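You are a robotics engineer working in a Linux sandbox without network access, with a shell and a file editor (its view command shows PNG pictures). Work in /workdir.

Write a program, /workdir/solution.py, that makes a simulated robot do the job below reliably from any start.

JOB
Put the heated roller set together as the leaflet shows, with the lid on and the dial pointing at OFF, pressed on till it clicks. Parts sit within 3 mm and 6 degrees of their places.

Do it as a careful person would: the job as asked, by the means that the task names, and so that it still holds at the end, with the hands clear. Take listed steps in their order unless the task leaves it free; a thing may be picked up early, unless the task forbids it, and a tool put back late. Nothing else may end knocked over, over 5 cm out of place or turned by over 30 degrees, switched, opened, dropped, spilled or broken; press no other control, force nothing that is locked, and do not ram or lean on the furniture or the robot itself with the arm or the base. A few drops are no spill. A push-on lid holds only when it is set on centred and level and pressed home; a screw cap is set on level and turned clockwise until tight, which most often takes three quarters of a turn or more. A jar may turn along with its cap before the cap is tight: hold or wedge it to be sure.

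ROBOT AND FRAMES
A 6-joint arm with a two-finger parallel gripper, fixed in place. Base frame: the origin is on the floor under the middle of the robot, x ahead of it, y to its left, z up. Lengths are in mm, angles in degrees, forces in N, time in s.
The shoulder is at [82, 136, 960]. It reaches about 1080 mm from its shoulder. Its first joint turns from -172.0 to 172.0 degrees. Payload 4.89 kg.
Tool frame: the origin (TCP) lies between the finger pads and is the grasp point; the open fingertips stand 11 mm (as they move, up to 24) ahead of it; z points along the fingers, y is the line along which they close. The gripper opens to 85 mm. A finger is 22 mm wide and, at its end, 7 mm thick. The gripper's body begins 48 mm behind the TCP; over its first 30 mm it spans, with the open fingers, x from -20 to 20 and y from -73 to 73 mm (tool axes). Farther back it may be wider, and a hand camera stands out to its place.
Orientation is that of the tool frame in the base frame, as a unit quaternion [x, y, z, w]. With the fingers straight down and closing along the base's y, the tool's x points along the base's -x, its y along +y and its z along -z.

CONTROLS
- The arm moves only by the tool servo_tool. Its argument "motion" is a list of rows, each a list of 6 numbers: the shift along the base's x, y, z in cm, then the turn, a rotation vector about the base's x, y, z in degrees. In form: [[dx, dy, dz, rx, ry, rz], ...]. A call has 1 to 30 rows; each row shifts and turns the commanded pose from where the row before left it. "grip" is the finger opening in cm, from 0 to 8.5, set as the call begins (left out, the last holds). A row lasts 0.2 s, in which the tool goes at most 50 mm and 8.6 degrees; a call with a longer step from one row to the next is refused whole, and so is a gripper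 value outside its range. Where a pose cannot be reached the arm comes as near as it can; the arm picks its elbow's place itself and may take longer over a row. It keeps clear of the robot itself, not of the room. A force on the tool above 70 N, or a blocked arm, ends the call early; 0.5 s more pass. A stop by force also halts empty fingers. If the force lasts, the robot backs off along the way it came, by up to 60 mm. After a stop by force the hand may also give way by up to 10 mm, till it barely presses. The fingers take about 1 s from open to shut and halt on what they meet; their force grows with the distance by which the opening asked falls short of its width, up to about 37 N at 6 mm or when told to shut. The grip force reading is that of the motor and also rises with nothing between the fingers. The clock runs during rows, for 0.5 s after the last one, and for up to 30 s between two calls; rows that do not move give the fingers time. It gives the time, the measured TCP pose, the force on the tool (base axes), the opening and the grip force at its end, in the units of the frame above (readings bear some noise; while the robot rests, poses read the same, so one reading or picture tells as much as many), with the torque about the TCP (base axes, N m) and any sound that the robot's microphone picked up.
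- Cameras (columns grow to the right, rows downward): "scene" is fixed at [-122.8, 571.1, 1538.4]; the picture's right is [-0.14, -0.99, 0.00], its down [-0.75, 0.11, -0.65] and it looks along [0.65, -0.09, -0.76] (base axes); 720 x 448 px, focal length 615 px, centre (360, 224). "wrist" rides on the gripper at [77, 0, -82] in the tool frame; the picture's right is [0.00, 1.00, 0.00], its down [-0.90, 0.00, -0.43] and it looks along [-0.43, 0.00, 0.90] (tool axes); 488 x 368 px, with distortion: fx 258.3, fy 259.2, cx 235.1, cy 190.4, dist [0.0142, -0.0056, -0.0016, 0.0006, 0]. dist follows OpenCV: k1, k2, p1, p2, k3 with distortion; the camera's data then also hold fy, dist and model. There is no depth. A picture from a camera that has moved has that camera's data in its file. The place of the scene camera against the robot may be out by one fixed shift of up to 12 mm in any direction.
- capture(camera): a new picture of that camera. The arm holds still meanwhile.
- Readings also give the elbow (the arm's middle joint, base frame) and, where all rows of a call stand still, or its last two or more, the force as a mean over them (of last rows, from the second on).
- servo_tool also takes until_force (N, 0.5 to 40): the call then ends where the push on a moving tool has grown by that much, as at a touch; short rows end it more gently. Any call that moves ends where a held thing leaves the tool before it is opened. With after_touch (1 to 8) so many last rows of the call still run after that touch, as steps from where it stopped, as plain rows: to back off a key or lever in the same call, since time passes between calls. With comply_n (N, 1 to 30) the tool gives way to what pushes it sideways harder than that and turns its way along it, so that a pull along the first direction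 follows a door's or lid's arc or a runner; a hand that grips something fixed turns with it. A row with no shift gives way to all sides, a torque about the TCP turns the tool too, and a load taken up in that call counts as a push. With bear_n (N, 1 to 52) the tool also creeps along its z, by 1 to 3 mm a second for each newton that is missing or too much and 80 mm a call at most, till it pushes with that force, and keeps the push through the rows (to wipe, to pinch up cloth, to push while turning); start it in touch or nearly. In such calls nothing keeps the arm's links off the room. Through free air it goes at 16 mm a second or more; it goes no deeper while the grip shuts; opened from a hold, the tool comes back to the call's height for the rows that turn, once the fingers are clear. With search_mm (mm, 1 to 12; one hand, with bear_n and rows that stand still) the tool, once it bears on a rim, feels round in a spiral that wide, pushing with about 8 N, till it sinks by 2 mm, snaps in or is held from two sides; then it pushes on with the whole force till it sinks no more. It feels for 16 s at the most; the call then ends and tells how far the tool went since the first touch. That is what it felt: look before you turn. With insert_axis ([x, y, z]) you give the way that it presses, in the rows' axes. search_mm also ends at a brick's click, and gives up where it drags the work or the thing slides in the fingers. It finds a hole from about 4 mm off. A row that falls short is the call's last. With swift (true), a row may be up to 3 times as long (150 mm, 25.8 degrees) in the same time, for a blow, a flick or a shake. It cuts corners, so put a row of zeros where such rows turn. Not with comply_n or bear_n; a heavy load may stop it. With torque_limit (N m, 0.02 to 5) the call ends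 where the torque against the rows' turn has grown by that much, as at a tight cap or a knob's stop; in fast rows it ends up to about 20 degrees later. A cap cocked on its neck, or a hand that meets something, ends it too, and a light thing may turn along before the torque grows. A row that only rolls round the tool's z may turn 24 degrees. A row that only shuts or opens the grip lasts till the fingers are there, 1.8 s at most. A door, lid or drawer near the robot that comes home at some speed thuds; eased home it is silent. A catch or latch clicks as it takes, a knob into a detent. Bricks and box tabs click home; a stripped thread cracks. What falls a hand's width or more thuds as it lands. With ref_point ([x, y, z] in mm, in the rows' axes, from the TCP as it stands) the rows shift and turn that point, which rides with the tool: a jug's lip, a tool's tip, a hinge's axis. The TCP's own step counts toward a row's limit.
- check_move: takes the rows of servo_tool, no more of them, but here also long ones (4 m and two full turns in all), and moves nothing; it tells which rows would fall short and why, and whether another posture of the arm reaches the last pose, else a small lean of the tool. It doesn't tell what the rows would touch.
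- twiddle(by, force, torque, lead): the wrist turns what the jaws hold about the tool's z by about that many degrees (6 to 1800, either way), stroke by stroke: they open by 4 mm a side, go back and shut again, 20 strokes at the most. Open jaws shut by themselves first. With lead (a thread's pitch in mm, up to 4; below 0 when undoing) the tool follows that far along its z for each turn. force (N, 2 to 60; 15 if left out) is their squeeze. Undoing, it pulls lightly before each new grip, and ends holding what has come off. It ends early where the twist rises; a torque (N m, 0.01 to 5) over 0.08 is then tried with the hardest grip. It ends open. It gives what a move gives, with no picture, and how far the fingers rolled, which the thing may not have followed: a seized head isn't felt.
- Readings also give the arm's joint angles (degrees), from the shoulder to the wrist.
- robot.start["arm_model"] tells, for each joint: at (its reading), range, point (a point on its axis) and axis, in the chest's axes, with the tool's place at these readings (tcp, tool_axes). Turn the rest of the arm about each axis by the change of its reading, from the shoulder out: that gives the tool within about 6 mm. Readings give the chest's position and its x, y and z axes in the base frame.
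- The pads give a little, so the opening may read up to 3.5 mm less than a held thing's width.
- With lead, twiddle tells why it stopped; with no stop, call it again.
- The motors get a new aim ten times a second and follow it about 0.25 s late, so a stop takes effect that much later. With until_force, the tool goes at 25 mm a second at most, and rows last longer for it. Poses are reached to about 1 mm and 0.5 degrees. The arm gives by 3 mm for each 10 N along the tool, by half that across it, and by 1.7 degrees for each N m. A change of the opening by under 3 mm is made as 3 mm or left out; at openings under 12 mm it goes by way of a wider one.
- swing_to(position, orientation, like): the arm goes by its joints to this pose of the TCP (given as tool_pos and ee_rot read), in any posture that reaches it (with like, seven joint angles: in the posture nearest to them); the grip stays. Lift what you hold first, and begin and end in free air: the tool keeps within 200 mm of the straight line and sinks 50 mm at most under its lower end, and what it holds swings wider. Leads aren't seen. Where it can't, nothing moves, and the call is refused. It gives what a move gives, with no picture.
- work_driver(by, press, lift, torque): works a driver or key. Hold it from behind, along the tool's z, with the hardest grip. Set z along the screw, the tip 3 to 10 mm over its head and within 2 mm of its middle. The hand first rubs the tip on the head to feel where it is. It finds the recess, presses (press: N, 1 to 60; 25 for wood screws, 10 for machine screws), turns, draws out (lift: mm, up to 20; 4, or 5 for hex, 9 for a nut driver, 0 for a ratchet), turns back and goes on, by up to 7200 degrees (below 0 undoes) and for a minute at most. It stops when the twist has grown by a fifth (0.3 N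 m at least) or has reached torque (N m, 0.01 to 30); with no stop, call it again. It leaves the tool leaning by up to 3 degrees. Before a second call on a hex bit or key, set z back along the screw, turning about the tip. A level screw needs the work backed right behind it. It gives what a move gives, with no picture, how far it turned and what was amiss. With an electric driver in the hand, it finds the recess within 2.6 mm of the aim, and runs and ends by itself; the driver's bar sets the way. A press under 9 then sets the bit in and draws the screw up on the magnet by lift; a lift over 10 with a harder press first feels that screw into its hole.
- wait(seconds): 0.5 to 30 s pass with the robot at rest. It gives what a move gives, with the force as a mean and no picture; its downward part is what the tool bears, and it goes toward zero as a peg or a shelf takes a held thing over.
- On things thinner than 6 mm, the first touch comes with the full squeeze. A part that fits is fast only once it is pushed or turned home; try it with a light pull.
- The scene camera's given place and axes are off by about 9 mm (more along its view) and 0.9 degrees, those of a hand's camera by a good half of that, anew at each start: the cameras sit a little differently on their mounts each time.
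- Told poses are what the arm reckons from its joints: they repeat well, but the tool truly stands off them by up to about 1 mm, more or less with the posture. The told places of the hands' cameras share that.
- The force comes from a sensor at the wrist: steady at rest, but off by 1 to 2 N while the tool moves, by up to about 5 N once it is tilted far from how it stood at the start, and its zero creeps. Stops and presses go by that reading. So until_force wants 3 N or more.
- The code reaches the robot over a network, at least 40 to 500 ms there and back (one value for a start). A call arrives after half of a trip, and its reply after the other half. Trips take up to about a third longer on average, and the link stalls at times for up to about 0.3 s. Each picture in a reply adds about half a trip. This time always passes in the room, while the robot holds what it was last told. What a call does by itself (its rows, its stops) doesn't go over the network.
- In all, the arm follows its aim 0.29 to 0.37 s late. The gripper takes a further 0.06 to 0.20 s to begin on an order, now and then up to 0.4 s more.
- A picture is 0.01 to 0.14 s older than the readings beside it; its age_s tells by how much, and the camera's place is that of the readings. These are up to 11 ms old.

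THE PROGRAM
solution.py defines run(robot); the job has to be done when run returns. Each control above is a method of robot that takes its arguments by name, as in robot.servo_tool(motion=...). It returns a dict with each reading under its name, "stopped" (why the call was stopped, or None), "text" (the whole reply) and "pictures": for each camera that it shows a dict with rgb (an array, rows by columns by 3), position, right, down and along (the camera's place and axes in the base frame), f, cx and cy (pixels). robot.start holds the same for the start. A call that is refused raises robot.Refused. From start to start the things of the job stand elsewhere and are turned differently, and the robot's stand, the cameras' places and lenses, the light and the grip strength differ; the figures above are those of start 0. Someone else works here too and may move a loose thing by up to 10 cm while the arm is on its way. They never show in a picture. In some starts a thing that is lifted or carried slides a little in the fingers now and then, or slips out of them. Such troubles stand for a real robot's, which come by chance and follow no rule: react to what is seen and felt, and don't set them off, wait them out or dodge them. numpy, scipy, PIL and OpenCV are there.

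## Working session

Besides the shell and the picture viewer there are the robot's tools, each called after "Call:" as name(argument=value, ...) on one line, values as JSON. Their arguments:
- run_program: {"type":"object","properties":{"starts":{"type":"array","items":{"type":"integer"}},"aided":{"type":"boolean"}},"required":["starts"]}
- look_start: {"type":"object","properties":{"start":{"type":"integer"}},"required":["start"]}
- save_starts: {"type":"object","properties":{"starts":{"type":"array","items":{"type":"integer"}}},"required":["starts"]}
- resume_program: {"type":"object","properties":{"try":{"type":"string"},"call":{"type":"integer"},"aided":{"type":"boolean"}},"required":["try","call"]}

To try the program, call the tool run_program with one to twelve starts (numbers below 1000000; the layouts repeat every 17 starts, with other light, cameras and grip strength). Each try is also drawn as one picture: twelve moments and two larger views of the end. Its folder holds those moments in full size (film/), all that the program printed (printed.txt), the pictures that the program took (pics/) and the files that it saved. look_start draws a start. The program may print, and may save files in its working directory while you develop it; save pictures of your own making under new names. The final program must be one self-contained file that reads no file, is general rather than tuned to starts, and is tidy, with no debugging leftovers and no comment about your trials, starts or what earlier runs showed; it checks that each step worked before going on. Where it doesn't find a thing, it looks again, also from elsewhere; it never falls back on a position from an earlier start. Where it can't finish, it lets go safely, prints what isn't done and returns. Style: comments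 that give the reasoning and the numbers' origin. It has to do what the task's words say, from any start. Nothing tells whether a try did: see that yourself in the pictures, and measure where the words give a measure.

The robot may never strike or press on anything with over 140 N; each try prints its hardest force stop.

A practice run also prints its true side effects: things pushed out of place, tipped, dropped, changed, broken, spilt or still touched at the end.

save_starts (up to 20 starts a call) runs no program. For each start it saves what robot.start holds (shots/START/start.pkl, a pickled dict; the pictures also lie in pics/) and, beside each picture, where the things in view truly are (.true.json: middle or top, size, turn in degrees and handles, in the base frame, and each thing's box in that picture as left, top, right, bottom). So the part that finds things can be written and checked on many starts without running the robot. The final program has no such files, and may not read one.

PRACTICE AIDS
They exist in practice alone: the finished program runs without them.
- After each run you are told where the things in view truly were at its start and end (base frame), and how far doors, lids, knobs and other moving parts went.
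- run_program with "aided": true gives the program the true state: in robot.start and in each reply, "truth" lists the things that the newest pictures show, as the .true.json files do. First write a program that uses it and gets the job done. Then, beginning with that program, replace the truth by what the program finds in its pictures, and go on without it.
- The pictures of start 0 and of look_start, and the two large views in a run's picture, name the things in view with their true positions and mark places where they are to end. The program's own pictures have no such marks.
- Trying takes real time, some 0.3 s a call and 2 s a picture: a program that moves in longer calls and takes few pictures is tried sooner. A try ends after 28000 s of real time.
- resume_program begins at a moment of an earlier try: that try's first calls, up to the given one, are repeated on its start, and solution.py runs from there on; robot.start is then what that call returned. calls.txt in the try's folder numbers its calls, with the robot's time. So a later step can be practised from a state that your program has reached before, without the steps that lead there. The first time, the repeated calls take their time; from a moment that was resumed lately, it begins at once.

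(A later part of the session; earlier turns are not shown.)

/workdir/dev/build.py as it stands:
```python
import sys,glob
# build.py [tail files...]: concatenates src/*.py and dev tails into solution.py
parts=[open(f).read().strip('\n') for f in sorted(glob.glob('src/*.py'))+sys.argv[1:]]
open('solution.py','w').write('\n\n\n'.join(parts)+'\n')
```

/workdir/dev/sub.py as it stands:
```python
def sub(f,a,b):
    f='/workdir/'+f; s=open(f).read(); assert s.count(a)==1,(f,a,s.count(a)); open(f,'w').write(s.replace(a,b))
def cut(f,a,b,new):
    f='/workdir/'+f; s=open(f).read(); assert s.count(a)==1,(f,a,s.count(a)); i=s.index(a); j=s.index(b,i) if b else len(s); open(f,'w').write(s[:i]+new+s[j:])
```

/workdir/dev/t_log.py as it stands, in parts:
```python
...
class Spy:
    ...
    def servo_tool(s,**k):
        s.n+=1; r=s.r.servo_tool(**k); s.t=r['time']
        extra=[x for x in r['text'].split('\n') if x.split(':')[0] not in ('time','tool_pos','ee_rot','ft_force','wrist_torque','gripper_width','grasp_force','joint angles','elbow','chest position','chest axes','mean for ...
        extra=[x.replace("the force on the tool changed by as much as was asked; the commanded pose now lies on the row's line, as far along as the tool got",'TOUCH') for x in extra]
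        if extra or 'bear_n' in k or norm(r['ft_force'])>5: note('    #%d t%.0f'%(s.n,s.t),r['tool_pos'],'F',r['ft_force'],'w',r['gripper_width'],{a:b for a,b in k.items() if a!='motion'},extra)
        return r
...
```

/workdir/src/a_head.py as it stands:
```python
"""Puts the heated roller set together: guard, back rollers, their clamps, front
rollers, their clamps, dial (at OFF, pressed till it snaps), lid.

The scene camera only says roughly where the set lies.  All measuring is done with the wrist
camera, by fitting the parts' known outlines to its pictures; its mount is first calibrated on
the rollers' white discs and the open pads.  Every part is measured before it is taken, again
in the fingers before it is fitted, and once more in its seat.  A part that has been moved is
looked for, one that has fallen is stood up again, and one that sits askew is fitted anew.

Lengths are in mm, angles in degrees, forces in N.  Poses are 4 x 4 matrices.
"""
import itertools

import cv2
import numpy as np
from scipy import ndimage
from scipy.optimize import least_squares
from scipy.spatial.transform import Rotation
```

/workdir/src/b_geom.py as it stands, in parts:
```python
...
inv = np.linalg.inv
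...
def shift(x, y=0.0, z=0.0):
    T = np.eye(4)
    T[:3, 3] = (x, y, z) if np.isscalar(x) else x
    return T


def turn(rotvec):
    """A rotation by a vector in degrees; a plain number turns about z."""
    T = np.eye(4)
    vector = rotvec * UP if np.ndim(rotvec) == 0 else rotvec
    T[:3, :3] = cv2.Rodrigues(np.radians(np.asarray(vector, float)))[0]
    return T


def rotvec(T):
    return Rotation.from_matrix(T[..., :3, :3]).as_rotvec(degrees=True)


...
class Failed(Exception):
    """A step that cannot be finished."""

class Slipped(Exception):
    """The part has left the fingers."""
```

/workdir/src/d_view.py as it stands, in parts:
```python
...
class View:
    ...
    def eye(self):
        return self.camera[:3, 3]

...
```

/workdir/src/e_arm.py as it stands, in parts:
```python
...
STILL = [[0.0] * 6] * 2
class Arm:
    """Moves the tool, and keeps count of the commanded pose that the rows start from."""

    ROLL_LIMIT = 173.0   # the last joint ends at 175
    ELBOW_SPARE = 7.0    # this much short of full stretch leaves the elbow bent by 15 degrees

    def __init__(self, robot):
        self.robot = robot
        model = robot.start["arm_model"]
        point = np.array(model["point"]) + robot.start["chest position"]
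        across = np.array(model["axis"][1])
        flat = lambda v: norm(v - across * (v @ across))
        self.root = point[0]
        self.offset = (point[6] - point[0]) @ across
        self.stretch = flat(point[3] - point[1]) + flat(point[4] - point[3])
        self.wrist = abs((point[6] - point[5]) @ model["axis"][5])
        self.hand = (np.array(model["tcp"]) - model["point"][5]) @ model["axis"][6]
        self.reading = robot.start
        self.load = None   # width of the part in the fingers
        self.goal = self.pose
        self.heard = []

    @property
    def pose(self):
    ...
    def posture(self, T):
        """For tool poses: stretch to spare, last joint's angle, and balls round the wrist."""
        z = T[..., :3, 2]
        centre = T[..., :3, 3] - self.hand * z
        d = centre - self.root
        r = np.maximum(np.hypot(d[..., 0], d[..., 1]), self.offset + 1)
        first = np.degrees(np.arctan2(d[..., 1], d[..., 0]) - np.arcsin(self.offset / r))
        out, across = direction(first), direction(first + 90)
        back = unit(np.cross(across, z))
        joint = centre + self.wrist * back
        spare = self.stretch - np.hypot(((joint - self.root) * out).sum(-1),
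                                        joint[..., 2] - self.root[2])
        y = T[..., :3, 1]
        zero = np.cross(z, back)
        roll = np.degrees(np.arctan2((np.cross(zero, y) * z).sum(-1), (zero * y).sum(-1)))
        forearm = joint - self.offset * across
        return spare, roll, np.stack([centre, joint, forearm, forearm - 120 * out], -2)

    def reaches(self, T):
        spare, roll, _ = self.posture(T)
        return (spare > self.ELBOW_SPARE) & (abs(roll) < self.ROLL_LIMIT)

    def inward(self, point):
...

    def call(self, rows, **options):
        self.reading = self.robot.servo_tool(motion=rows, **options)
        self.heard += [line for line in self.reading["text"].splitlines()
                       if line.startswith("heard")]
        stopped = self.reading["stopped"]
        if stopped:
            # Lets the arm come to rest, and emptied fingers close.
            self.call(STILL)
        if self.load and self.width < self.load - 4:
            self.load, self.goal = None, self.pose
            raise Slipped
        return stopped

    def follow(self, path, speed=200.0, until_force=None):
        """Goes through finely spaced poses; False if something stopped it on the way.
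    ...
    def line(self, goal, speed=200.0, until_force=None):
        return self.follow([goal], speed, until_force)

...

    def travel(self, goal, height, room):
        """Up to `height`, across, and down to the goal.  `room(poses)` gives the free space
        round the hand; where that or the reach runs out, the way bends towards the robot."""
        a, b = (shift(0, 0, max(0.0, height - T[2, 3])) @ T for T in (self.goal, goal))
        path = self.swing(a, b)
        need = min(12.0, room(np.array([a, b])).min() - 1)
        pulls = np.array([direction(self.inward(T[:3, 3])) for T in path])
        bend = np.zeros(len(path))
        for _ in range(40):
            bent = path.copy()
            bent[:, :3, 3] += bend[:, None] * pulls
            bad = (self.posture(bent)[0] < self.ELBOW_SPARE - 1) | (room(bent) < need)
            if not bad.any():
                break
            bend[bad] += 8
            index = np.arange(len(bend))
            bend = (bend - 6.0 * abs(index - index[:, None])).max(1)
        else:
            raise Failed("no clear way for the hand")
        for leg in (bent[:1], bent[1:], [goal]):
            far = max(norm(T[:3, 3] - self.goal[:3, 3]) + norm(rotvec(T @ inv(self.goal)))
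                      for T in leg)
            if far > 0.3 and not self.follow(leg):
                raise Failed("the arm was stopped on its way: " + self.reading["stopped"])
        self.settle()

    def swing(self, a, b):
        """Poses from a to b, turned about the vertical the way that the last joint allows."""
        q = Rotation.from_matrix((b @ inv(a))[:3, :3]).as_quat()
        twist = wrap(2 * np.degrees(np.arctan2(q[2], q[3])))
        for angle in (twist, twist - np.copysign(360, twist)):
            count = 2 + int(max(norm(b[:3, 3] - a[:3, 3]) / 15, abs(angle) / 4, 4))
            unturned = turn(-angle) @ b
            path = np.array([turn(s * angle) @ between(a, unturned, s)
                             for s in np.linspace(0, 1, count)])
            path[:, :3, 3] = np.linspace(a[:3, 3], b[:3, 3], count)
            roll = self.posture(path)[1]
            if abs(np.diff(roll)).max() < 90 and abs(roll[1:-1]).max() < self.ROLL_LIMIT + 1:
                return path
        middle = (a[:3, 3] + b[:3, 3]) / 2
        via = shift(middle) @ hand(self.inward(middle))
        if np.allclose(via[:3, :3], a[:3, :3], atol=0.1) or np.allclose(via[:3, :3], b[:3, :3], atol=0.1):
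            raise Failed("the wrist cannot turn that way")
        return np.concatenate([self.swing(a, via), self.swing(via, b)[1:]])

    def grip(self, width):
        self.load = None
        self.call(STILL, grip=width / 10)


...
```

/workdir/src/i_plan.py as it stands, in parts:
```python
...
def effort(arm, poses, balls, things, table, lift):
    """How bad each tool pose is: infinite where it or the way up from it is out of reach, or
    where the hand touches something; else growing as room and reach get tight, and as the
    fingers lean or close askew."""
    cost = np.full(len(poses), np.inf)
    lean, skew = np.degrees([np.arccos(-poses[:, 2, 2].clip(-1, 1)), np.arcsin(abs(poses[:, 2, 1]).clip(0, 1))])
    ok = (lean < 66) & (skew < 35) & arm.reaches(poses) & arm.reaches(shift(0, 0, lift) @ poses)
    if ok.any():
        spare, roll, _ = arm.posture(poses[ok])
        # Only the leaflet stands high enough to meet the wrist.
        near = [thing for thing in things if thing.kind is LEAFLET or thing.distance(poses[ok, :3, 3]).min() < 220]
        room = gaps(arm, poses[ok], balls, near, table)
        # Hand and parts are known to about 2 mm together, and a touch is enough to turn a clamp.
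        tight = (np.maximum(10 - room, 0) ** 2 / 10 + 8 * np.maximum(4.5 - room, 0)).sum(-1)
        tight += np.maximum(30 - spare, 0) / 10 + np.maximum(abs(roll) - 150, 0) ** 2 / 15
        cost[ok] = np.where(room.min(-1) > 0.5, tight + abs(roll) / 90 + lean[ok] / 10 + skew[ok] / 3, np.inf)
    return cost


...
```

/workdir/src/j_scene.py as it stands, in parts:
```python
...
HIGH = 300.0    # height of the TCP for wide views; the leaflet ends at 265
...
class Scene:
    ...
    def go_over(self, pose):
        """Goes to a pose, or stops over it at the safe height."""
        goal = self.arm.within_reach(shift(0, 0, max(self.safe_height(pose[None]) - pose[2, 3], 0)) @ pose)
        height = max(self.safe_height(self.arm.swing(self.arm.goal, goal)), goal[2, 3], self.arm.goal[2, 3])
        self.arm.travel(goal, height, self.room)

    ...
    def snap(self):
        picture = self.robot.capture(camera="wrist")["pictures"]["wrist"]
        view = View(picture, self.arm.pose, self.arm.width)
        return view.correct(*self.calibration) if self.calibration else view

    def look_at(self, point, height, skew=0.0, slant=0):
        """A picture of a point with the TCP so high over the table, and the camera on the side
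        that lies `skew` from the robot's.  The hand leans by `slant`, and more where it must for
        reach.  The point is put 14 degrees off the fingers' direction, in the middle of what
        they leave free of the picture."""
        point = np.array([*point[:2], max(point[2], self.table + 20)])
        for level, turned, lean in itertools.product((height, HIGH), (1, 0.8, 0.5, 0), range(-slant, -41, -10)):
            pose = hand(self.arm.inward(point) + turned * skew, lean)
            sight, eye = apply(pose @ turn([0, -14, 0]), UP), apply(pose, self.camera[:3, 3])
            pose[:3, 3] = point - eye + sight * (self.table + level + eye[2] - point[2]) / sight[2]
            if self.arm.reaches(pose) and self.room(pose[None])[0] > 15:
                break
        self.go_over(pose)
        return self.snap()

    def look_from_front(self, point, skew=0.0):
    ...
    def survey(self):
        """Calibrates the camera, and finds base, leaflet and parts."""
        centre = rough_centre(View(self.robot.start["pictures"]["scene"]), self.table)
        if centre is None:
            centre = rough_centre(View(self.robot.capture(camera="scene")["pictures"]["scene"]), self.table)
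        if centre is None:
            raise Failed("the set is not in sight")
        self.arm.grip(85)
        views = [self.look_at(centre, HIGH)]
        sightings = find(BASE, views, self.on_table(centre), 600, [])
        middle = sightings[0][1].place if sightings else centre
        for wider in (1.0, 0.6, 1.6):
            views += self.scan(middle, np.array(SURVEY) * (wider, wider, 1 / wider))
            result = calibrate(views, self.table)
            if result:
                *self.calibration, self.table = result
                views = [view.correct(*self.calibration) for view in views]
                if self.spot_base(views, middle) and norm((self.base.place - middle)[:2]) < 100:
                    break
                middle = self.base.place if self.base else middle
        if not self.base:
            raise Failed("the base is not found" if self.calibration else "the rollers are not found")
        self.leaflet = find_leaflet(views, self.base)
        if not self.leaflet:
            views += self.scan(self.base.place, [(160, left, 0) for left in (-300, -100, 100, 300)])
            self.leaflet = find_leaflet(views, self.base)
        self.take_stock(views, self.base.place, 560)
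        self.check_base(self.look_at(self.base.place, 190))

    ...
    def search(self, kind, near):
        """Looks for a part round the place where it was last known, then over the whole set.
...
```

Call:
run_program(starts=[0])

```text
start 0: the program ran to its end; ended at 3 s after 36 calls; force stops 0; side effects: none; picture: runs/027_start0/film.png
truly, at the start (base frame, mm): heated roller base middle [547.0, 577.0, 783.0], turned 40.0 degrees; grey heat guard middle [434.0, 765.0, 754.0], turned -43.0 degrees; large heated roller middle [455.0, 409.0, 768.0], turned -180.0 degrees; large roller clamp middle [408.0, 477.0, 758.0], turned -14.0 degrees; medium heated roller middle [289.0, 722.0, 768.0], turned 50.0 degrees; medium roller clamp middle [291.0, 534.0, 758.0], turned -128.0 degrees; large heated roller middle [369.0, 535.0, 768.0], turned -39.0 degrees; large roller clamp middle [406.0, 361.0, 758.0], turned 105.0 degrees; small heated roller middle [501.0, 342.0, 768.0], turned -18.0 degrees; small roller clamp middle [408.0, 663.0, 758.0], turned -106.0 degrees; small heated roller middle [261.0, 646.0, 768.0], turned -78.0 degrees; small roller clamp middle [282.0, 471.0, 758.0], turned 36.0 degrees; clear roller lid middle [712.0, 455.0, 785.0], turned 126.0 degrees; purple heat dial middle [635.0, 285.0, 748.0], turned -99.0 degrees; folded pink t-shirt middle [785.0, 213.0, 770.0], turned -44.0 degrees; folded teal t-shirt middle [776.0, 209.0, 750.0], turned -46.0 degrees
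truly, at the end (base frame, mm): heated roller base middle [547.0, 577.0, 783.0], turned 40.0 degrees; grey heat guard middle [434.0, 765.0, 754.0], turned -43.0 degrees; large heated roller middle [455.0, 409.0, 768.0], turned -180.0 degrees; large roller clamp middle [408.0, 477.0, 758.0], turned -14.0 degrees; medium heated roller middle [289.0, 722.0, 768.0], turned 50.0 degrees; medium roller clamp middle [291.0, 534.0, 758.0], turned -128.0 degrees; large heated roller middle [369.0, 535.0, 768.0], turned -39.0 degrees; large roller clamp middle [406.0, 361.0, 758.0], turned 105.0 degrees; small heated roller middle [501.0, 342.0, 768.0], turned -18.0 degrees; small roller clamp middle [408.0, 663.0, 758.0], turned -106.0 degrees; small heated roller middle [261.0, 646.0, 768.0], turned -78.0 degrees; small roller clamp middle [282.0, 471.0, 758.0], turned 36.0 degrees; clear roller lid middle [712.0, 455.0, 785.0], turned 126.0 degrees; purple heat dial middle [635.0, 285.0, 748.0], turned -99.0 degrees; folded pink t-shirt middle [785.0, 213.0, 770.0], turned -44.0 degrees; folded teal t-shirt middle [776.0, 209.0, 750.0], turned -46.0 degrees
-1 800 r350:-84..-168(robot's body) r450:-100..-168(robot's body) r550:-96..-168(robot's body) r650:-104..-168(robot's body) r750:-116..-168(robot's body) r820:-144..-168(robot's body)
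-1 950 r350:-88..-168(robot's body) r450:-96..-168(robot's body) r550:-104..-168(robot's body) r650:-100..-168(robot's body) r750:-108..-168(robot's body) r820:-120..-168(robot's body)
-1 1100 r350:-88..-168(robot's body) r450:-96..-168(robot's body) r550:-104..-168(robot's body) r650:-100..-168(robot's body) r750:-104..-168(robot's body) r820:-144..-168(robot's body)
1 800 r350:148..168(robot's body) r450:144..168(robot's body) r550:140..168(robot's body) r650:140..168(robot's body) r750:136..168(robot's body) r820:136..168(robot's body)
1 950 r350:68..168(robot's body) r450:132..168(robot's body) r550:140..168(robot's body) r650:140..168(robot's body) r750:136..168(robot's body) r820:136..168(robot's body)
1 1100 r350:60..168(robot's body) r450:112..168(robot's body) r550:140..168(robot's body) r650:140..168(robot's body) r750:136..168(robot's body) r820:136..168(robot's body)
```

```bash
cd /workdir && cat > dev/t_probe.py <<'E'
import re,pickle
def run(robot):
    arm=Arm(robot); m=robot.start['arm_model']; chest=np.array(robot.start['chest position'])
    def fk(q):
        T=np.eye(4)
        for a,p,at,v in zip(m['axis'],m['point'],m['at'],q):
            T=T@shift(np.array(p))@turn(np.array(a)*(v-at))@shift(-np.array(p))
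        P=shift(np.array(m['tcp'])); P[:3,:3]=np.array(m['tool_axes']).T
        return shift(chest)@T@P
    def rows_of(poses):
        return [[*((b[:3, 3] - a[:3, 3]) / 10).tolist(), *rotvec(b @ inv(a)).tolist()] for a, b in zip(poses, poses[1:])]
    def first(qs):
        try: t=robot.check_move(motion=rows_of([arm.pose]+[fk(q) for q in qs]))['text']
        except robot.Refused as e: return None,'REF'
        r=re.search(r'\(row (\d+): (.*?);',t)
        return (int(r[1])-1,r[2]) if r else (None,'')
    res=[]
    for j4 in (60,110):
      for sign in (-1,1):
        out=[]
        for j2 in range(-30,61,6):
            if not 60<=j2+j4<=150: continue
            Q=lambda j1:[j1,j2,0,j4,j2+j4,90,0]
            angs=[0]+list(sign*np.arange(6,169,6))
            i,why=first([Q(a) for a in angs])
            if i is None or i<1: out.append('%d:%s'%(j2,'-' if i is None else 'all')); res.append((j4,sign,j2,None)); continue
            fine=angs[:i][::3]+list(angs[i-1]+sign*np.arange(0,7.1,0.5))
            k,why=first([Q(a) for a in fine])
            out.append('%d:%s%s'%(j2,None if k is None else fine[k],'' if 'body' in why else '?')); res.append((j4,sign,j2,None if k is None else fine[k]))
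        print(j4,sign,' '.join(out))
    pickle.dump((res,m),open('map.pkl','wb'))
E
python dev/build.py dev/t_probe.py
```

```text
(no output)
```

Call:
run_program(starts=[0,3])

```text
start 0: the program ran to its end; ended at 7 s after 92 calls; force stops 0; side effects: none; picture: runs/028_start0/film.png
truly, at the start (base frame, mm): heated roller base middle [547.0, 577.0, 783.0], turned 40.0 degrees; grey heat guard middle [434.0, 765.0, 754.0], turned -43.0 degrees; large heated roller middle [455.0, 409.0, 768.0], turned -180.0 degrees; large roller clamp middle [408.0, 477.0, 758.0], turned -14.0 degrees; medium heated roller middle [289.0, 722.0, 768.0], turned 50.0 degrees; medium roller clamp middle [291.0, 534.0, 758.0], turned -128.0 degrees; large heated roller middle [369.0, 535.0, 768.0], turned -39.0 degrees; large roller clamp middle [406.0, 361.0, 758.0], turned 105.0 degrees; small heated roller middle [501.0, 342.0, 768.0], turned -18.0 degrees; small roller clamp middle [408.0, 663.0, 758.0], turned -106.0 degrees; small heated roller middle [261.0, 646.0, 768.0], turned -78.0 degrees; small roller clamp middle [282.0, 471.0, 758.0], turned 36.0 degrees; clear roller lid middle [712.0, 455.0, 785.0], turned 126.0 degrees; purple heat dial middle [635.0, 285.0, 748.0], turned -99.0 degrees; folded pink t-shirt middle [785.0, 213.0, 770.0], turned -44.0 degrees; folded teal t-shirt middle [776.0, 209.0, 750.0], turned -46.0 degrees
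truly, at the end (base frame, mm): heated roller base middle [547.0, 577.0, 783.0], turned 40.0 degrees; grey heat guard middle [434.0, 765.0, 754.0], turned -43.0 degrees; large heated roller middle [455.0, 409.0, 768.0], turned -180.0 degrees; large roller clamp middle [408.0, 477.0, 758.0], turned -14.0 degrees; medium heated roller middle [289.0, 722.0, 768.0], turned 50.0 degrees; medium roller clamp middle [291.0, 534.0, 758.0], turned -128.0 degrees; large heated roller middle [369.0, 535.0, 768.0], turned -39.0 degrees; large roller clamp middle [406.0, 361.0, 758.0], turned 105.0 degrees; small heated roller middle [501.0, 342.0, 768.0], turned -18.0 degrees; small roller clamp middle [408.0, 663.0, 758.0], turned -106.0 degrees; small heated roller middle [261.0, 646.0, 768.0], turned -78.0 degrees; small roller clamp middle [282.0, 471.0, 758.0], turned 36.0 degrees; clear roller lid middle [712.0, 455.0, 785.0], turned 126.0 degrees; purple heat dial middle [635.0, 285.0, 748.0], turned -99.0 degrees; folded pink t-shirt middle [785.0, 213.0, 770.0], turned -44.0 degrees; folded teal t-shirt middle [776.0, 209.0, 750.0], turned -46.0 degrees
60 -1 0:-90.5 6:-102.0 12:-115.0 18:-109.5 24:-110.0 30:-112.0 36:-114.0 42:-117.5 48:-125.0 54:-150.5 60:-150.5
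60 1 0:115.5 6:123.5 12:125.5 18:126.5 24:126.0 30:125.5 36:125.0 42:125.0 48:124.5 54:124.0 60:124.0
110 -1 -30:-111.5 -24:-109.0 -18:-107.0 -12:-108.0 -6:-113.0 0:-115.5 6:-115.0 12:-115.0 18:-110.0 24:-109.5 30:-111.5 36:-114.5
110 1 -30:31.0 -24:33.5 -18:43.0 -12:82.5 -6:100.5 0:115.5 6:123.5 12:126.0 18:126.5 24:126.0 30:125.5 36:125.5

start 3: the program ran to its end; ended at 19 s after 92 calls; force stops 0; side effects: none; picture: runs/028_start3/film.png
truly, at the start (base frame, mm): heated roller base middle [334.0, -631.0, 783.0], turned -129.0 degrees; grey heat guard middle [582.0, -531.0, 754.0], turned -131.0 degrees; large heated roller middle [126.0, -620.0, 768.0], turned 174.0 degrees; large roller clamp middle [382.0, -439.0, 758.0], turned 152.0 degrees; medium heated roller middle [287.0, -431.0, 768.0], turned 179.0 degrees; medium roller clamp middle [198.0, -731.0, 758.0], turned -50.0 degrees; large heated roller middle [249.0, -505.0, 768.0], turned -22.0 degrees; large roller clamp middle [196.0, -575.0, 758.0], turned 85.0 degrees; small heated roller middle [91.0, -725.0, 768.0], turned 22.0 degrees; small roller clamp middle [474.0, -473.0, 758.0], turned -104.0 degrees; small heated roller middle [397.0, -360.0, 768.0], turned -112.0 degrees; small roller clamp middle [413.0, -745.0, 758.0], turned 126.0 degrees; clear roller lid middle [245.0, -860.0, 785.0], turned -143.0 degrees; purple heat dial middle [63.0, -661.0, 748.0], turned -178.0 degrees
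truly, at the end (base frame, mm): heated roller base middle [334.0, -631.0, 783.0], turned -129.0 degrees; grey heat guard middle [582.0, -531.0, 754.0], turned -131.0 degrees; large heated roller middle [126.0, -620.0, 768.0], turned 174.0 degrees; large roller clamp middle [382.0, -439.0, 758.0], turned 152.0 degrees; medium heated roller middle [287.0, -431.0, 768.0], turned 179.0 degrees; medium roller clamp middle [198.0, -731.0, 758.0], turned -50.0 degrees; large heated roller middle [249.0, -505.0, 768.0], turned -22.0 degrees; large roller clamp middle [196.0, -575.0, 758.0], turned 85.0 degrees; small heated roller middle [91.0, -725.0, 768.0], turned 22.0 degrees; small roller clamp middle [474.0, -473.0, 758.0], turned -104.0 degrees; small heated roller middle [397.0, -360.0, 768.0], turned -112.0 degrees; small roller clamp middle [413.0, -745.0, 758.0], turned 126.0 degrees; clear roller lid middle [245.0, -860.0, 785.0], turned -143.0 degrees; purple heat dial middle [63.0, -661.0, 748.0], turned -178.0 degrees
60 -1 0:-86.5 6:-105.0 12:-115.0 18:-109.5 24:-110.0 30:-112.0 36:-114.0 42:-117.5 48:-125.0 54:-150.5 60:-150.5
60 1 0:115.5 6:123.5 12:125.5 18:126 24:126.0 30:125.5 36:125.0 42:125.0 48:124.5 54:124.0 60:124.0
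110 -1 -30:-111.5 -24:-109.0 -18:-106.5 -12:-108.0 -6:-113.0 0:-115.5 6:-115.0 12:-115.0 18:-110.0 24:-109.5 30:-111.5 36:-114.5
110 1 -30:31.0 -24:33.5 -18:43.0 -12:83.0 -6:100.5 0:115.5 6:123.5 12:125.5 18:126.5 24:126.0 30:125.5 36:125.0
```

```bash
cd /workdir && cat dev/sub.py && python - <<'E'
exec(open('dev/sub.py').read())
f='src/e_arm.py'
sub(f,'''    ELBOW_SPARE = 7.0    # this much short of full stretch leaves the elbow bent by 15 degrees
''','''    ELBOW_SPARE = 7.0    # this much short of full stretch leaves the elbow bent by 15 degrees
    # By check_move, the arm meets the robot's body with its first joint beyond -107 or 124.
    SWEEP = (-105.0, 120.0)
''')
sub(f,'''        self.heard = []

    @property''','''        self.heard, self.hindrance = [], None

    @property''')
sub(f,'''        """For tool poses: stretch to spare, last joint's angle, and balls round the wrist."""''',
'''        """For tool poses: stretch to spare, last joint's angle, balls round the wrist, and first
        joint's angle."""''')
sub(f,'''forearm - 120 * out], -2)
''','''forearm - 120 * out], -2), first
''')
sub(f,'''        spare, roll, _ = self.posture(T)
        return (spare > self.ELBOW_SPARE) & (abs(roll) < self.ROLL_LIMIT)
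''','''        spare, roll, _, first = self.posture(T)
        return (spare > self.ELBOW_SPARE) & (abs(roll) < self.ROLL_LIMIT) & (first == np.clip(first, *self.SWEEP))
''')
sub(f,'''        self.heard += [line for line in self.reading["text"].splitlines()
                       if line.startswith("heard")]
        stopped = self.reading["stopped"]
        if stopped:
            # Lets the arm come to rest, and emptied fingers close.
            self.call(STILL)
''','''        lines = self.reading["text"].splitlines()
        self.heard += [line for line in lines if line.startswith("heard")]
        stopped = self.reading["stopped"] or "".join(line for line in lines if line.startswith("out of reach"))
        if stopped:
            self.hindrance = stopped
            # Lets the arm come to rest, and emptied fingers close.
            self.reading = self.robot.servo_tool(motion=STILL)
            self.heard += [line for line in self.reading["text"].splitlines() if line.startswith("heard")]
''')
sub(f,'''                raise Failed("the arm was stopped on its way: " + self.reading["stopped"])
''','''                trouble = OutOfReach if self.hindrance.startswith("out of reach") else Failed
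                raise trouble("the arm was stopped on its way: " + self.hindrance)
''')
sub(f,'raise Failed("no clear way for the hand")','raise OutOfReach("no clear way for the hand")')
sub(f,'raise Failed("the wrist cannot turn that way")','raise OutOfReach("the wrist cannot turn that way")')
sub(f,'''    def travel(self, goal, height, room):''','''    def come_forward(self):
        """An arm that starts far round to the side may meet the body on a straight way, as its
        elbow folds.  So the first joint alone brings it well into its free range."""
        first = self.reading["joint angles"][0]
        angle = np.clip(first, self.SWEEP[0] + 10, self.SWEEP[1] - 10) - first
        if angle:
            self.follow([shift(self.root) @ turn(a) @ shift(-self.root) @ self.goal for a in np.linspace(0, angle, 20)])

    def travel(self, goal, height, room):''')
sub('src/i_plan.py','spare, roll, _ = arm.posture(poses[ok])','spare, roll = arm.posture(poses[ok])[:2]')
sub('src/b_geom.py','''class Slipped(''','''class OutOfReach(Failed):
    """A pose that the arm does not get to, though nothing touches it."""


class Slipped(''')
f='src/j_scene.py'
sub(f,'''        self.go_over(pose)
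        return self.snap()
''','''        with contextlib.suppress(OutOfReach):   # a picture from as near as the hand gets will do
            self.go_over(pose)
        return self.snap()
''')
sub(f,'''        self.arm.grip(85)
        views = [self.look_at(centre, HIGH)]''','''        self.arm.grip(85)
        self.arm.come_forward()
        views = [self.look_at(centre, HIGH)]''')
sub('src/a_head.py','import itertools','import contextlib\nimport itertools')
E
grep -n "posture(" src/*.py dev/t_log.py
```

```text
def sub(f,a,b):
    f='/workdir/'+f; s=open(f).read(); assert s.count(a)==1,(f,a,s.count(a)); open(f,'w').write(s.replace(a,b))
def cut(f,a,b,new):
    f='/workdir/'+f; s=open(f).read(); assert s.count(a)==1,(f,a,s.count(a)); i=s.index(a); j=s.index(b,i) if b else len(s); open(f,'w').write(s[:i]+new+s[j:])
src/e_arm.py:45:    def posture(self, T):
src/e_arm.py:65:        spare, roll, _, first = self.posture(T)
src/e_arm.py:75:            if self.posture(T)[0] > self.ELBOW_SPARE:
src/e_arm.py:162:            bad = (self.posture(bent)[0] < self.ELBOW_SPARE - 1) | (room(bent) < need)
src/e_arm.py:188:            roll = self.posture(path)[1]
src/i_plan.py:28:    points = np.concatenate([points, arm.posture(poses)[2]], 1)
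src/i_plan.py:47:        spare, roll = arm.posture(poses[ok])[:2]
dev/t_log.py:61:    note('    plan cost %.0f w %.0f/%.0f spin %.0f lean %.0f>%.0f roll %.0f spare %.0f'%(p.cost,p.width,p.opening,heading(np.cross(UP,p.grasp[:3,1])),180-tilt(G),180-tilt(E),job.arm.posture(G)[1],job.arm.posture(G)[0]),'' if p.seats else 'DETOUR '+_fmt(part.pose)+_fmt(p.target),'cpu %.1f'%(time.process_time()-t))
```

```bash
cd /workdir && python - <<'E'
exec(open('dev/sub.py').read())
cut('src/e_arm.py','    def call(self, rows, **options):','        if self.load and self.width','''    def send(self, rows, **options):
        """Runs rows.  Gives the reason if they ended early, by a stop or by falling short."""
        self.reading = self.robot.servo_tool(motion=rows, **options)
        lines = self.reading["text"].splitlines()
        self.heard += [line for line in lines if line.startswith("heard")]
        return self.reading["stopped"] or "".join(line for line in lines if line.startswith("out of reach"))

    def call(self, rows, **options):
        stopped = self.send(rows, **options)
        if stopped:
            self.hindrance = stopped
            self.send(STILL)   # lets the arm come to rest, and emptied fingers close
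''')
E
sed -n 76,105p src/e_arm.py; python dev/build.py dev/t_log.py
```

```text
                break
            T = shift(4 * direction(self.inward(T[:3, 3]))) @ T
        return T

    def send(self, rows, **options):
        """Runs rows.  Gives the reason if they ended early, by a stop or by falling short."""
        self.reading = self.robot.servo_tool(motion=rows, **options)
        lines = self.reading["text"].splitlines()
        self.heard += [line for line in lines if line.startswith("heard")]
        return self.reading["stopped"] or "".join(line for line in lines if line.startswith("out of reach"))

    def call(self, rows, **options):
        stopped = self.send(rows, **options)
        if stopped:
            self.hindrance = stopped
            self.send(STILL)   # lets the arm come to rest, and emptied fingers close
        if self.load and self.width < self.load - 4:
            self.load, self.goal = None, self.pose
            raise Slipped
        return stopped

    def follow(self, path, speed=200.0, until_force=None):
        """Goes through finely spaced poses; False if something stopped it on the way.
        A last row of zeros lets the arm, which is 0.35 s late, come to rest."""
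        path = np.array([self.goal, *path])
        steps = np.maximum(norm(np.diff(path[:, :3, 3], axis=0), axis=1) / (0.2 * speed),
                           norm(rotvec(path[1:] @ inv(path[:-1])), axis=1) / 7.5)
        clock = np.concatenate([[0], np.cumsum(steps + 1e-9)])
        # Two rows each to gather and to lose speed keep a held part from being jerked.
        ramp = 0 if until_force else 2
```

Call:
run_program(starts=[3403,224,156])

```text
start 3403: the program ran to its end; ended at 670 s after 350 calls; force stops 0; side effects: none; picture: runs/029_start3403/film.png
truly, at the start (base frame, mm): heated roller base middle [334.0, -631.0, 783.0], turned -129.0 degrees; grey heat guard middle [582.0, -531.0, 754.0], turned -131.0 degrees; large heated roller middle [126.0, -620.0, 768.0], turned 174.0 degrees; large roller clamp middle [382.0, -439.0, 758.0], turned 152.0 degrees; medium heated roller middle [287.0, -431.0, 768.0], turned 179.0 degrees; medium roller clamp middle [198.0, -731.0, 758.0], turned -50.0 degrees; large heated roller middle [249.0, -505.0, 768.0], turned -22.0 degrees; large roller clamp middle [196.0, -575.0, 758.0], turned 85.0 degrees; small heated roller middle [91.0, -725.0, 768.0], turned 22.0 degrees; small roller clamp middle [474.0, -473.0, 758.0], turned -104.0 degrees; small heated roller middle [397.0, -360.0, 768.0], turned -112.0 degrees; small roller clamp middle [413.0, -745.0, 758.0], turned 126.0 degrees; clear roller lid middle [245.0, -860.0, 785.0], turned -143.0 degrees; purple heat dial middle [63.0, -661.0, 748.0], turned -178.0 degrees; folded pink t-shirt middle [1.0, -926.0, 770.0], turned -134.0 degrees; folded teal t-shirt middle [-3.0, -918.0, 750.0], turned -136.0 degrees
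truly, at the end (base frame, mm): heated roller base middle [334.0, -631.0, 783.0], turned -129.0 degrees; grey heat guard middle [349.0, -644.0, 792.0], turned -129.0 degrees; large heated roller middle [335.0, -703.0, 812.0], turned -166.0 degrees; large roller clamp middle [406.0, -620.0, 806.0], turned -129.0 degrees; medium heated roller middle [370.0, -661.0, 812.0], turned 175.0 degrees; medium roller clamp middle [371.0, -662.0, 806.0], turned -129.0 degrees; large heated roller middle [404.0, -619.0, 812.0], turned -4.0 degrees; large roller clamp middle [337.0, -704.0, 806.0], turned -130.0 degrees; small heated roller middle [301.0, -661.0, 812.0], turned 43.0 degrees; small roller clamp middle [302.0, -662.0, 806.0], turned -129.0 degrees; small heated roller middle [356.0, -593.0, 812.0], turned -124.0 degrees; small roller clamp middle [358.0, -594.0, 806.0], turned -129.0 degrees; clear roller lid middle [350.0, -644.0, 823.0], turned -129.0 degrees; purple heat dial middle [274.0, -609.0, 787.0], turned -131.0 degrees; leaflet middle [567.0, -835.0, 873.0], turned -131.0 degrees
The roller set is put together.
pics 69 calls 350 t 670 cpu 75 {'spiral': 1}

start 224: the program ran to its end; ended at 716 s after 384 calls; force stops 0; side effects: none; picture: runs/029_start224/film.png
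truly, at the start (base frame, mm): heated roller base middle [334.0, -631.0, 783.0], turned -129.0 degrees; grey heat guard middle [582.0, -531.0, 754.0], turned -131.0 degrees; large heated roller middle [126.0, -620.0, 768.0], turned 174.0 degrees; large roller clamp middle [382.0, -439.0, 758.0], turned 152.0 degrees; medium heated roller middle [287.0, -431.0, 768.0], turned 179.0 degrees; medium roller clamp middle [198.0, -731.0, 758.0], turned -50.0 degrees; large heated roller middle [249.0, -505.0, 768.0], turned -22.0 degrees; large roller clamp middle [196.0, -575.0, 758.0], turned 85.0 degrees; small heated roller middle [91.0, -725.0, 768.0], turned 22.0 degrees; small roller clamp middle [474.0, -473.0, 758.0], turned -104.0 degrees; small heated roller middle [397.0, -360.0, 768.0], turned -112.0 degrees; small roller clamp middle [413.0, -745.0, 758.0], turned 126.0 degrees; clear roller lid middle [245.0, -860.0, 785.0], turned -143.0 degrees; purple heat dial middle [63.0, -661.0, 748.0], turned -178.0 degrees; folded pink t-shirt middle [1.0, -926.0, 770.0], turned -134.0 degrees; folded teal t-shirt middle [-3.0, -918.0, 750.0], turned -136.0 degrees
truly, at the end (base frame, mm): heated roller base middle [334.0, -631.0, 783.0], turned -129.0 degrees; grey heat guard middle [350.0, -644.0, 792.0], turned -129.0 degrees; large heated roller middle [335.0, -703.0, 812.0], turned -166.0 degrees; large roller clamp middle [405.0, -620.0, 806.0], turned -129.0 degrees; medium heated roller middle [370.0, -661.0, 812.0], turned 176.0 degrees; medium roller clamp middle [372.0, -662.0, 806.0], turned -128.0 degrees; large heated roller middle [404.0, -619.0, 812.0], turned -4.0 degrees; large roller clamp middle [338.0, -705.0, 806.0], turned -129.0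 degrees; small heated roller middle [301.0, -661.0, 812.0], turned 45.0 degrees; small roller clamp middle [302.0, -663.0, 806.0], turned -129.0 degrees; small heated roller middle [356.0, -592.0, 812.0], turned -133.0 degrees; small roller clamp middle [358.0, -593.0, 806.0], turned -129.0 degrees; clear roller lid middle [350.0, -644.0, 823.0], turned -129.0 degrees; purple heat dial middle [274.0, -609.0, 787.0], turned -128.0 degrees; leaflet middle [567.0, -835.0, 873.0], turned -131.0 degrees
The roller set is put together.
pics 79 calls 384 t 716 cpu 89 {'SLID': 3, 'spiral': 1, 'False': 2}

start 156: the program ran to its end; ended at 680 s after 360 calls; force stops 0; side effects: none; picture: runs/029_start156/film.png
truly, at the start (base frame, mm): heated roller base middle [334.0, -631.0, 783.0], turned -129.0 degrees; grey heat guard middle [582.0, -531.0, 754.0], turned -131.0 degrees; large heated roller middle [126.0, -620.0, 768.0], turned 174.0 degrees; large roller clamp middle [382.0, -439.0, 758.0], turned 152.0 degrees; medium heated roller middle [287.0, -431.0, 768.0], turned 179.0 degrees; medium roller clamp middle [198.0, -731.0, 758.0], turned -50.0 degrees; large heated roller middle [249.0, -505.0, 768.0], turned -22.0 degrees; large roller clamp middle [196.0, -575.0, 758.0], turned 85.0 degrees; small heated roller middle [91.0, -725.0, 768.0], turned 22.0 degrees; small roller clamp middle [474.0, -473.0, 758.0], turned -104.0 degrees; small heated roller middle [397.0, -360.0, 768.0], turned -112.0 degrees; small roller clamp middle [413.0, -745.0, 758.0], turned 126.0 degrees; clear roller lid middle [245.0, -860.0, 785.0], turned -143.0 degrees; purple heat dial middle [63.0, -661.0, 748.0], turned -178.0 degrees; folded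 pink t-shirt middle [1.0, -926.0, 770.0], turned -134.0 degrees; folded teal t-shirt middle [-3.0, -918.0, 750.0], turned -136.0 degrees
truly, at the end (base frame, mm): heated roller base middle [334.0, -631.0, 783.0], turned -129.0 degrees; grey heat guard middle [349.0, -644.0, 792.0], turned -130.0 degrees; large heated roller middle [335.0, -702.0, 812.0], turned -174.0 degrees; large roller clamp middle [405.0, -621.0, 806.0], turned -129.0 degrees; medium heated roller middle [370.0, -661.0, 812.0], turned 176.0 degrees; medium roller clamp middle [372.0, -662.0, 806.0], turned -129.0 degrees; large heated roller middle [404.0, -619.0, 812.0], turned -11.0 degrees; large roller clamp middle [336.0, -705.0, 806.0], turned -129.0 degrees; small heated roller middle [300.0, -661.0, 812.0], turned 40.0 degrees; small roller clamp middle [303.0, -662.0, 806.0], turned -127.0 degrees; small heated roller middle [357.0, -593.0, 812.0], turned -127.0 degrees; small roller clamp middle [358.0, -594.0, 806.0], turned -128.0 degrees; clear roller lid middle [349.0, -645.0, 823.0], turned -130.0 degrees; purple heat dial middle [274.0, -609.0, 787.0], turned -129.0 degrees; leaflet middle [567.0, -835.0, 873.0], turned -131.0 degrees
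The roller set is put together.
pics 72 calls 360 t 680 cpu 77 {'SLID': 1, 'spiral': 1}
```

```bash
cd /workdir; grep -c "out of reach" runs/029*/notes.txt; grep -n "spiral" -B6 runs/029_start3403/notes.txt | cut -c1-220 | head -30; cat dev/ev.sh
```

```text
runs/029_start156/notes.txt:0
runs/029_start224/notes.txt:0
runs/029_start3403/notes.txt:0
306-    inhand 0.83 foot [ 1.   0.1 -1.6] rot [ 0.1 -1.7  2. ] H [ 0.4  0.1 28.2] w 25.5
307-    grip same 
308-    measure base None (333.4 -631.1 740.3 y-129.3 t0.0) moved [0. 0. 0.] 0.0 
309-    #295 t574 [273.5, -610.1, 813.9] F [-0.2, -0.2, 0.5] w 25.5 {'until_force': 6.0} ['stopped in row 7: TOUCH']
310-    #297 t576 [273.5, -610.1, 813.9] F [-0.7, 0.5, 0.8] w 25.5 {'until_force': 6.0} ['stopped in row 3: TOUCH']
311-    #299 t581 [273.9, -609.1, 807.1] F [-0.9, -0.1, 1.8] w 25.5 {'bear_n': 8, 'search_mm': 4, 'insert_axis': [0, 0, -1]} ['the tool went since the first touch: [0.3, 1.1, -6.8]', 'stopped in row 2: it sank and bears 
312:  spiral -> 
#!/bin/bash
# key events of runs
for r in "$@"; do echo "== $r"; awk '/^STEP/{step=$0; shown=0} /SLID|SLIPPED|spiral|search ->|False|DETOUR|DROPPED|FAILED|FALLEN|NONE|make_|bear_n|heard|Error|leaves|left|stopped/{ if($0 ~ /TOUCH/ && $0 !~ /heard/) next; if(!shown){print step; shown=1}; print}' $r/notes.txt | sed -e "s/{'bear_n[^}]*}//" -e 's/stopped in row//' | cut -c1-${W:-200}; done
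```

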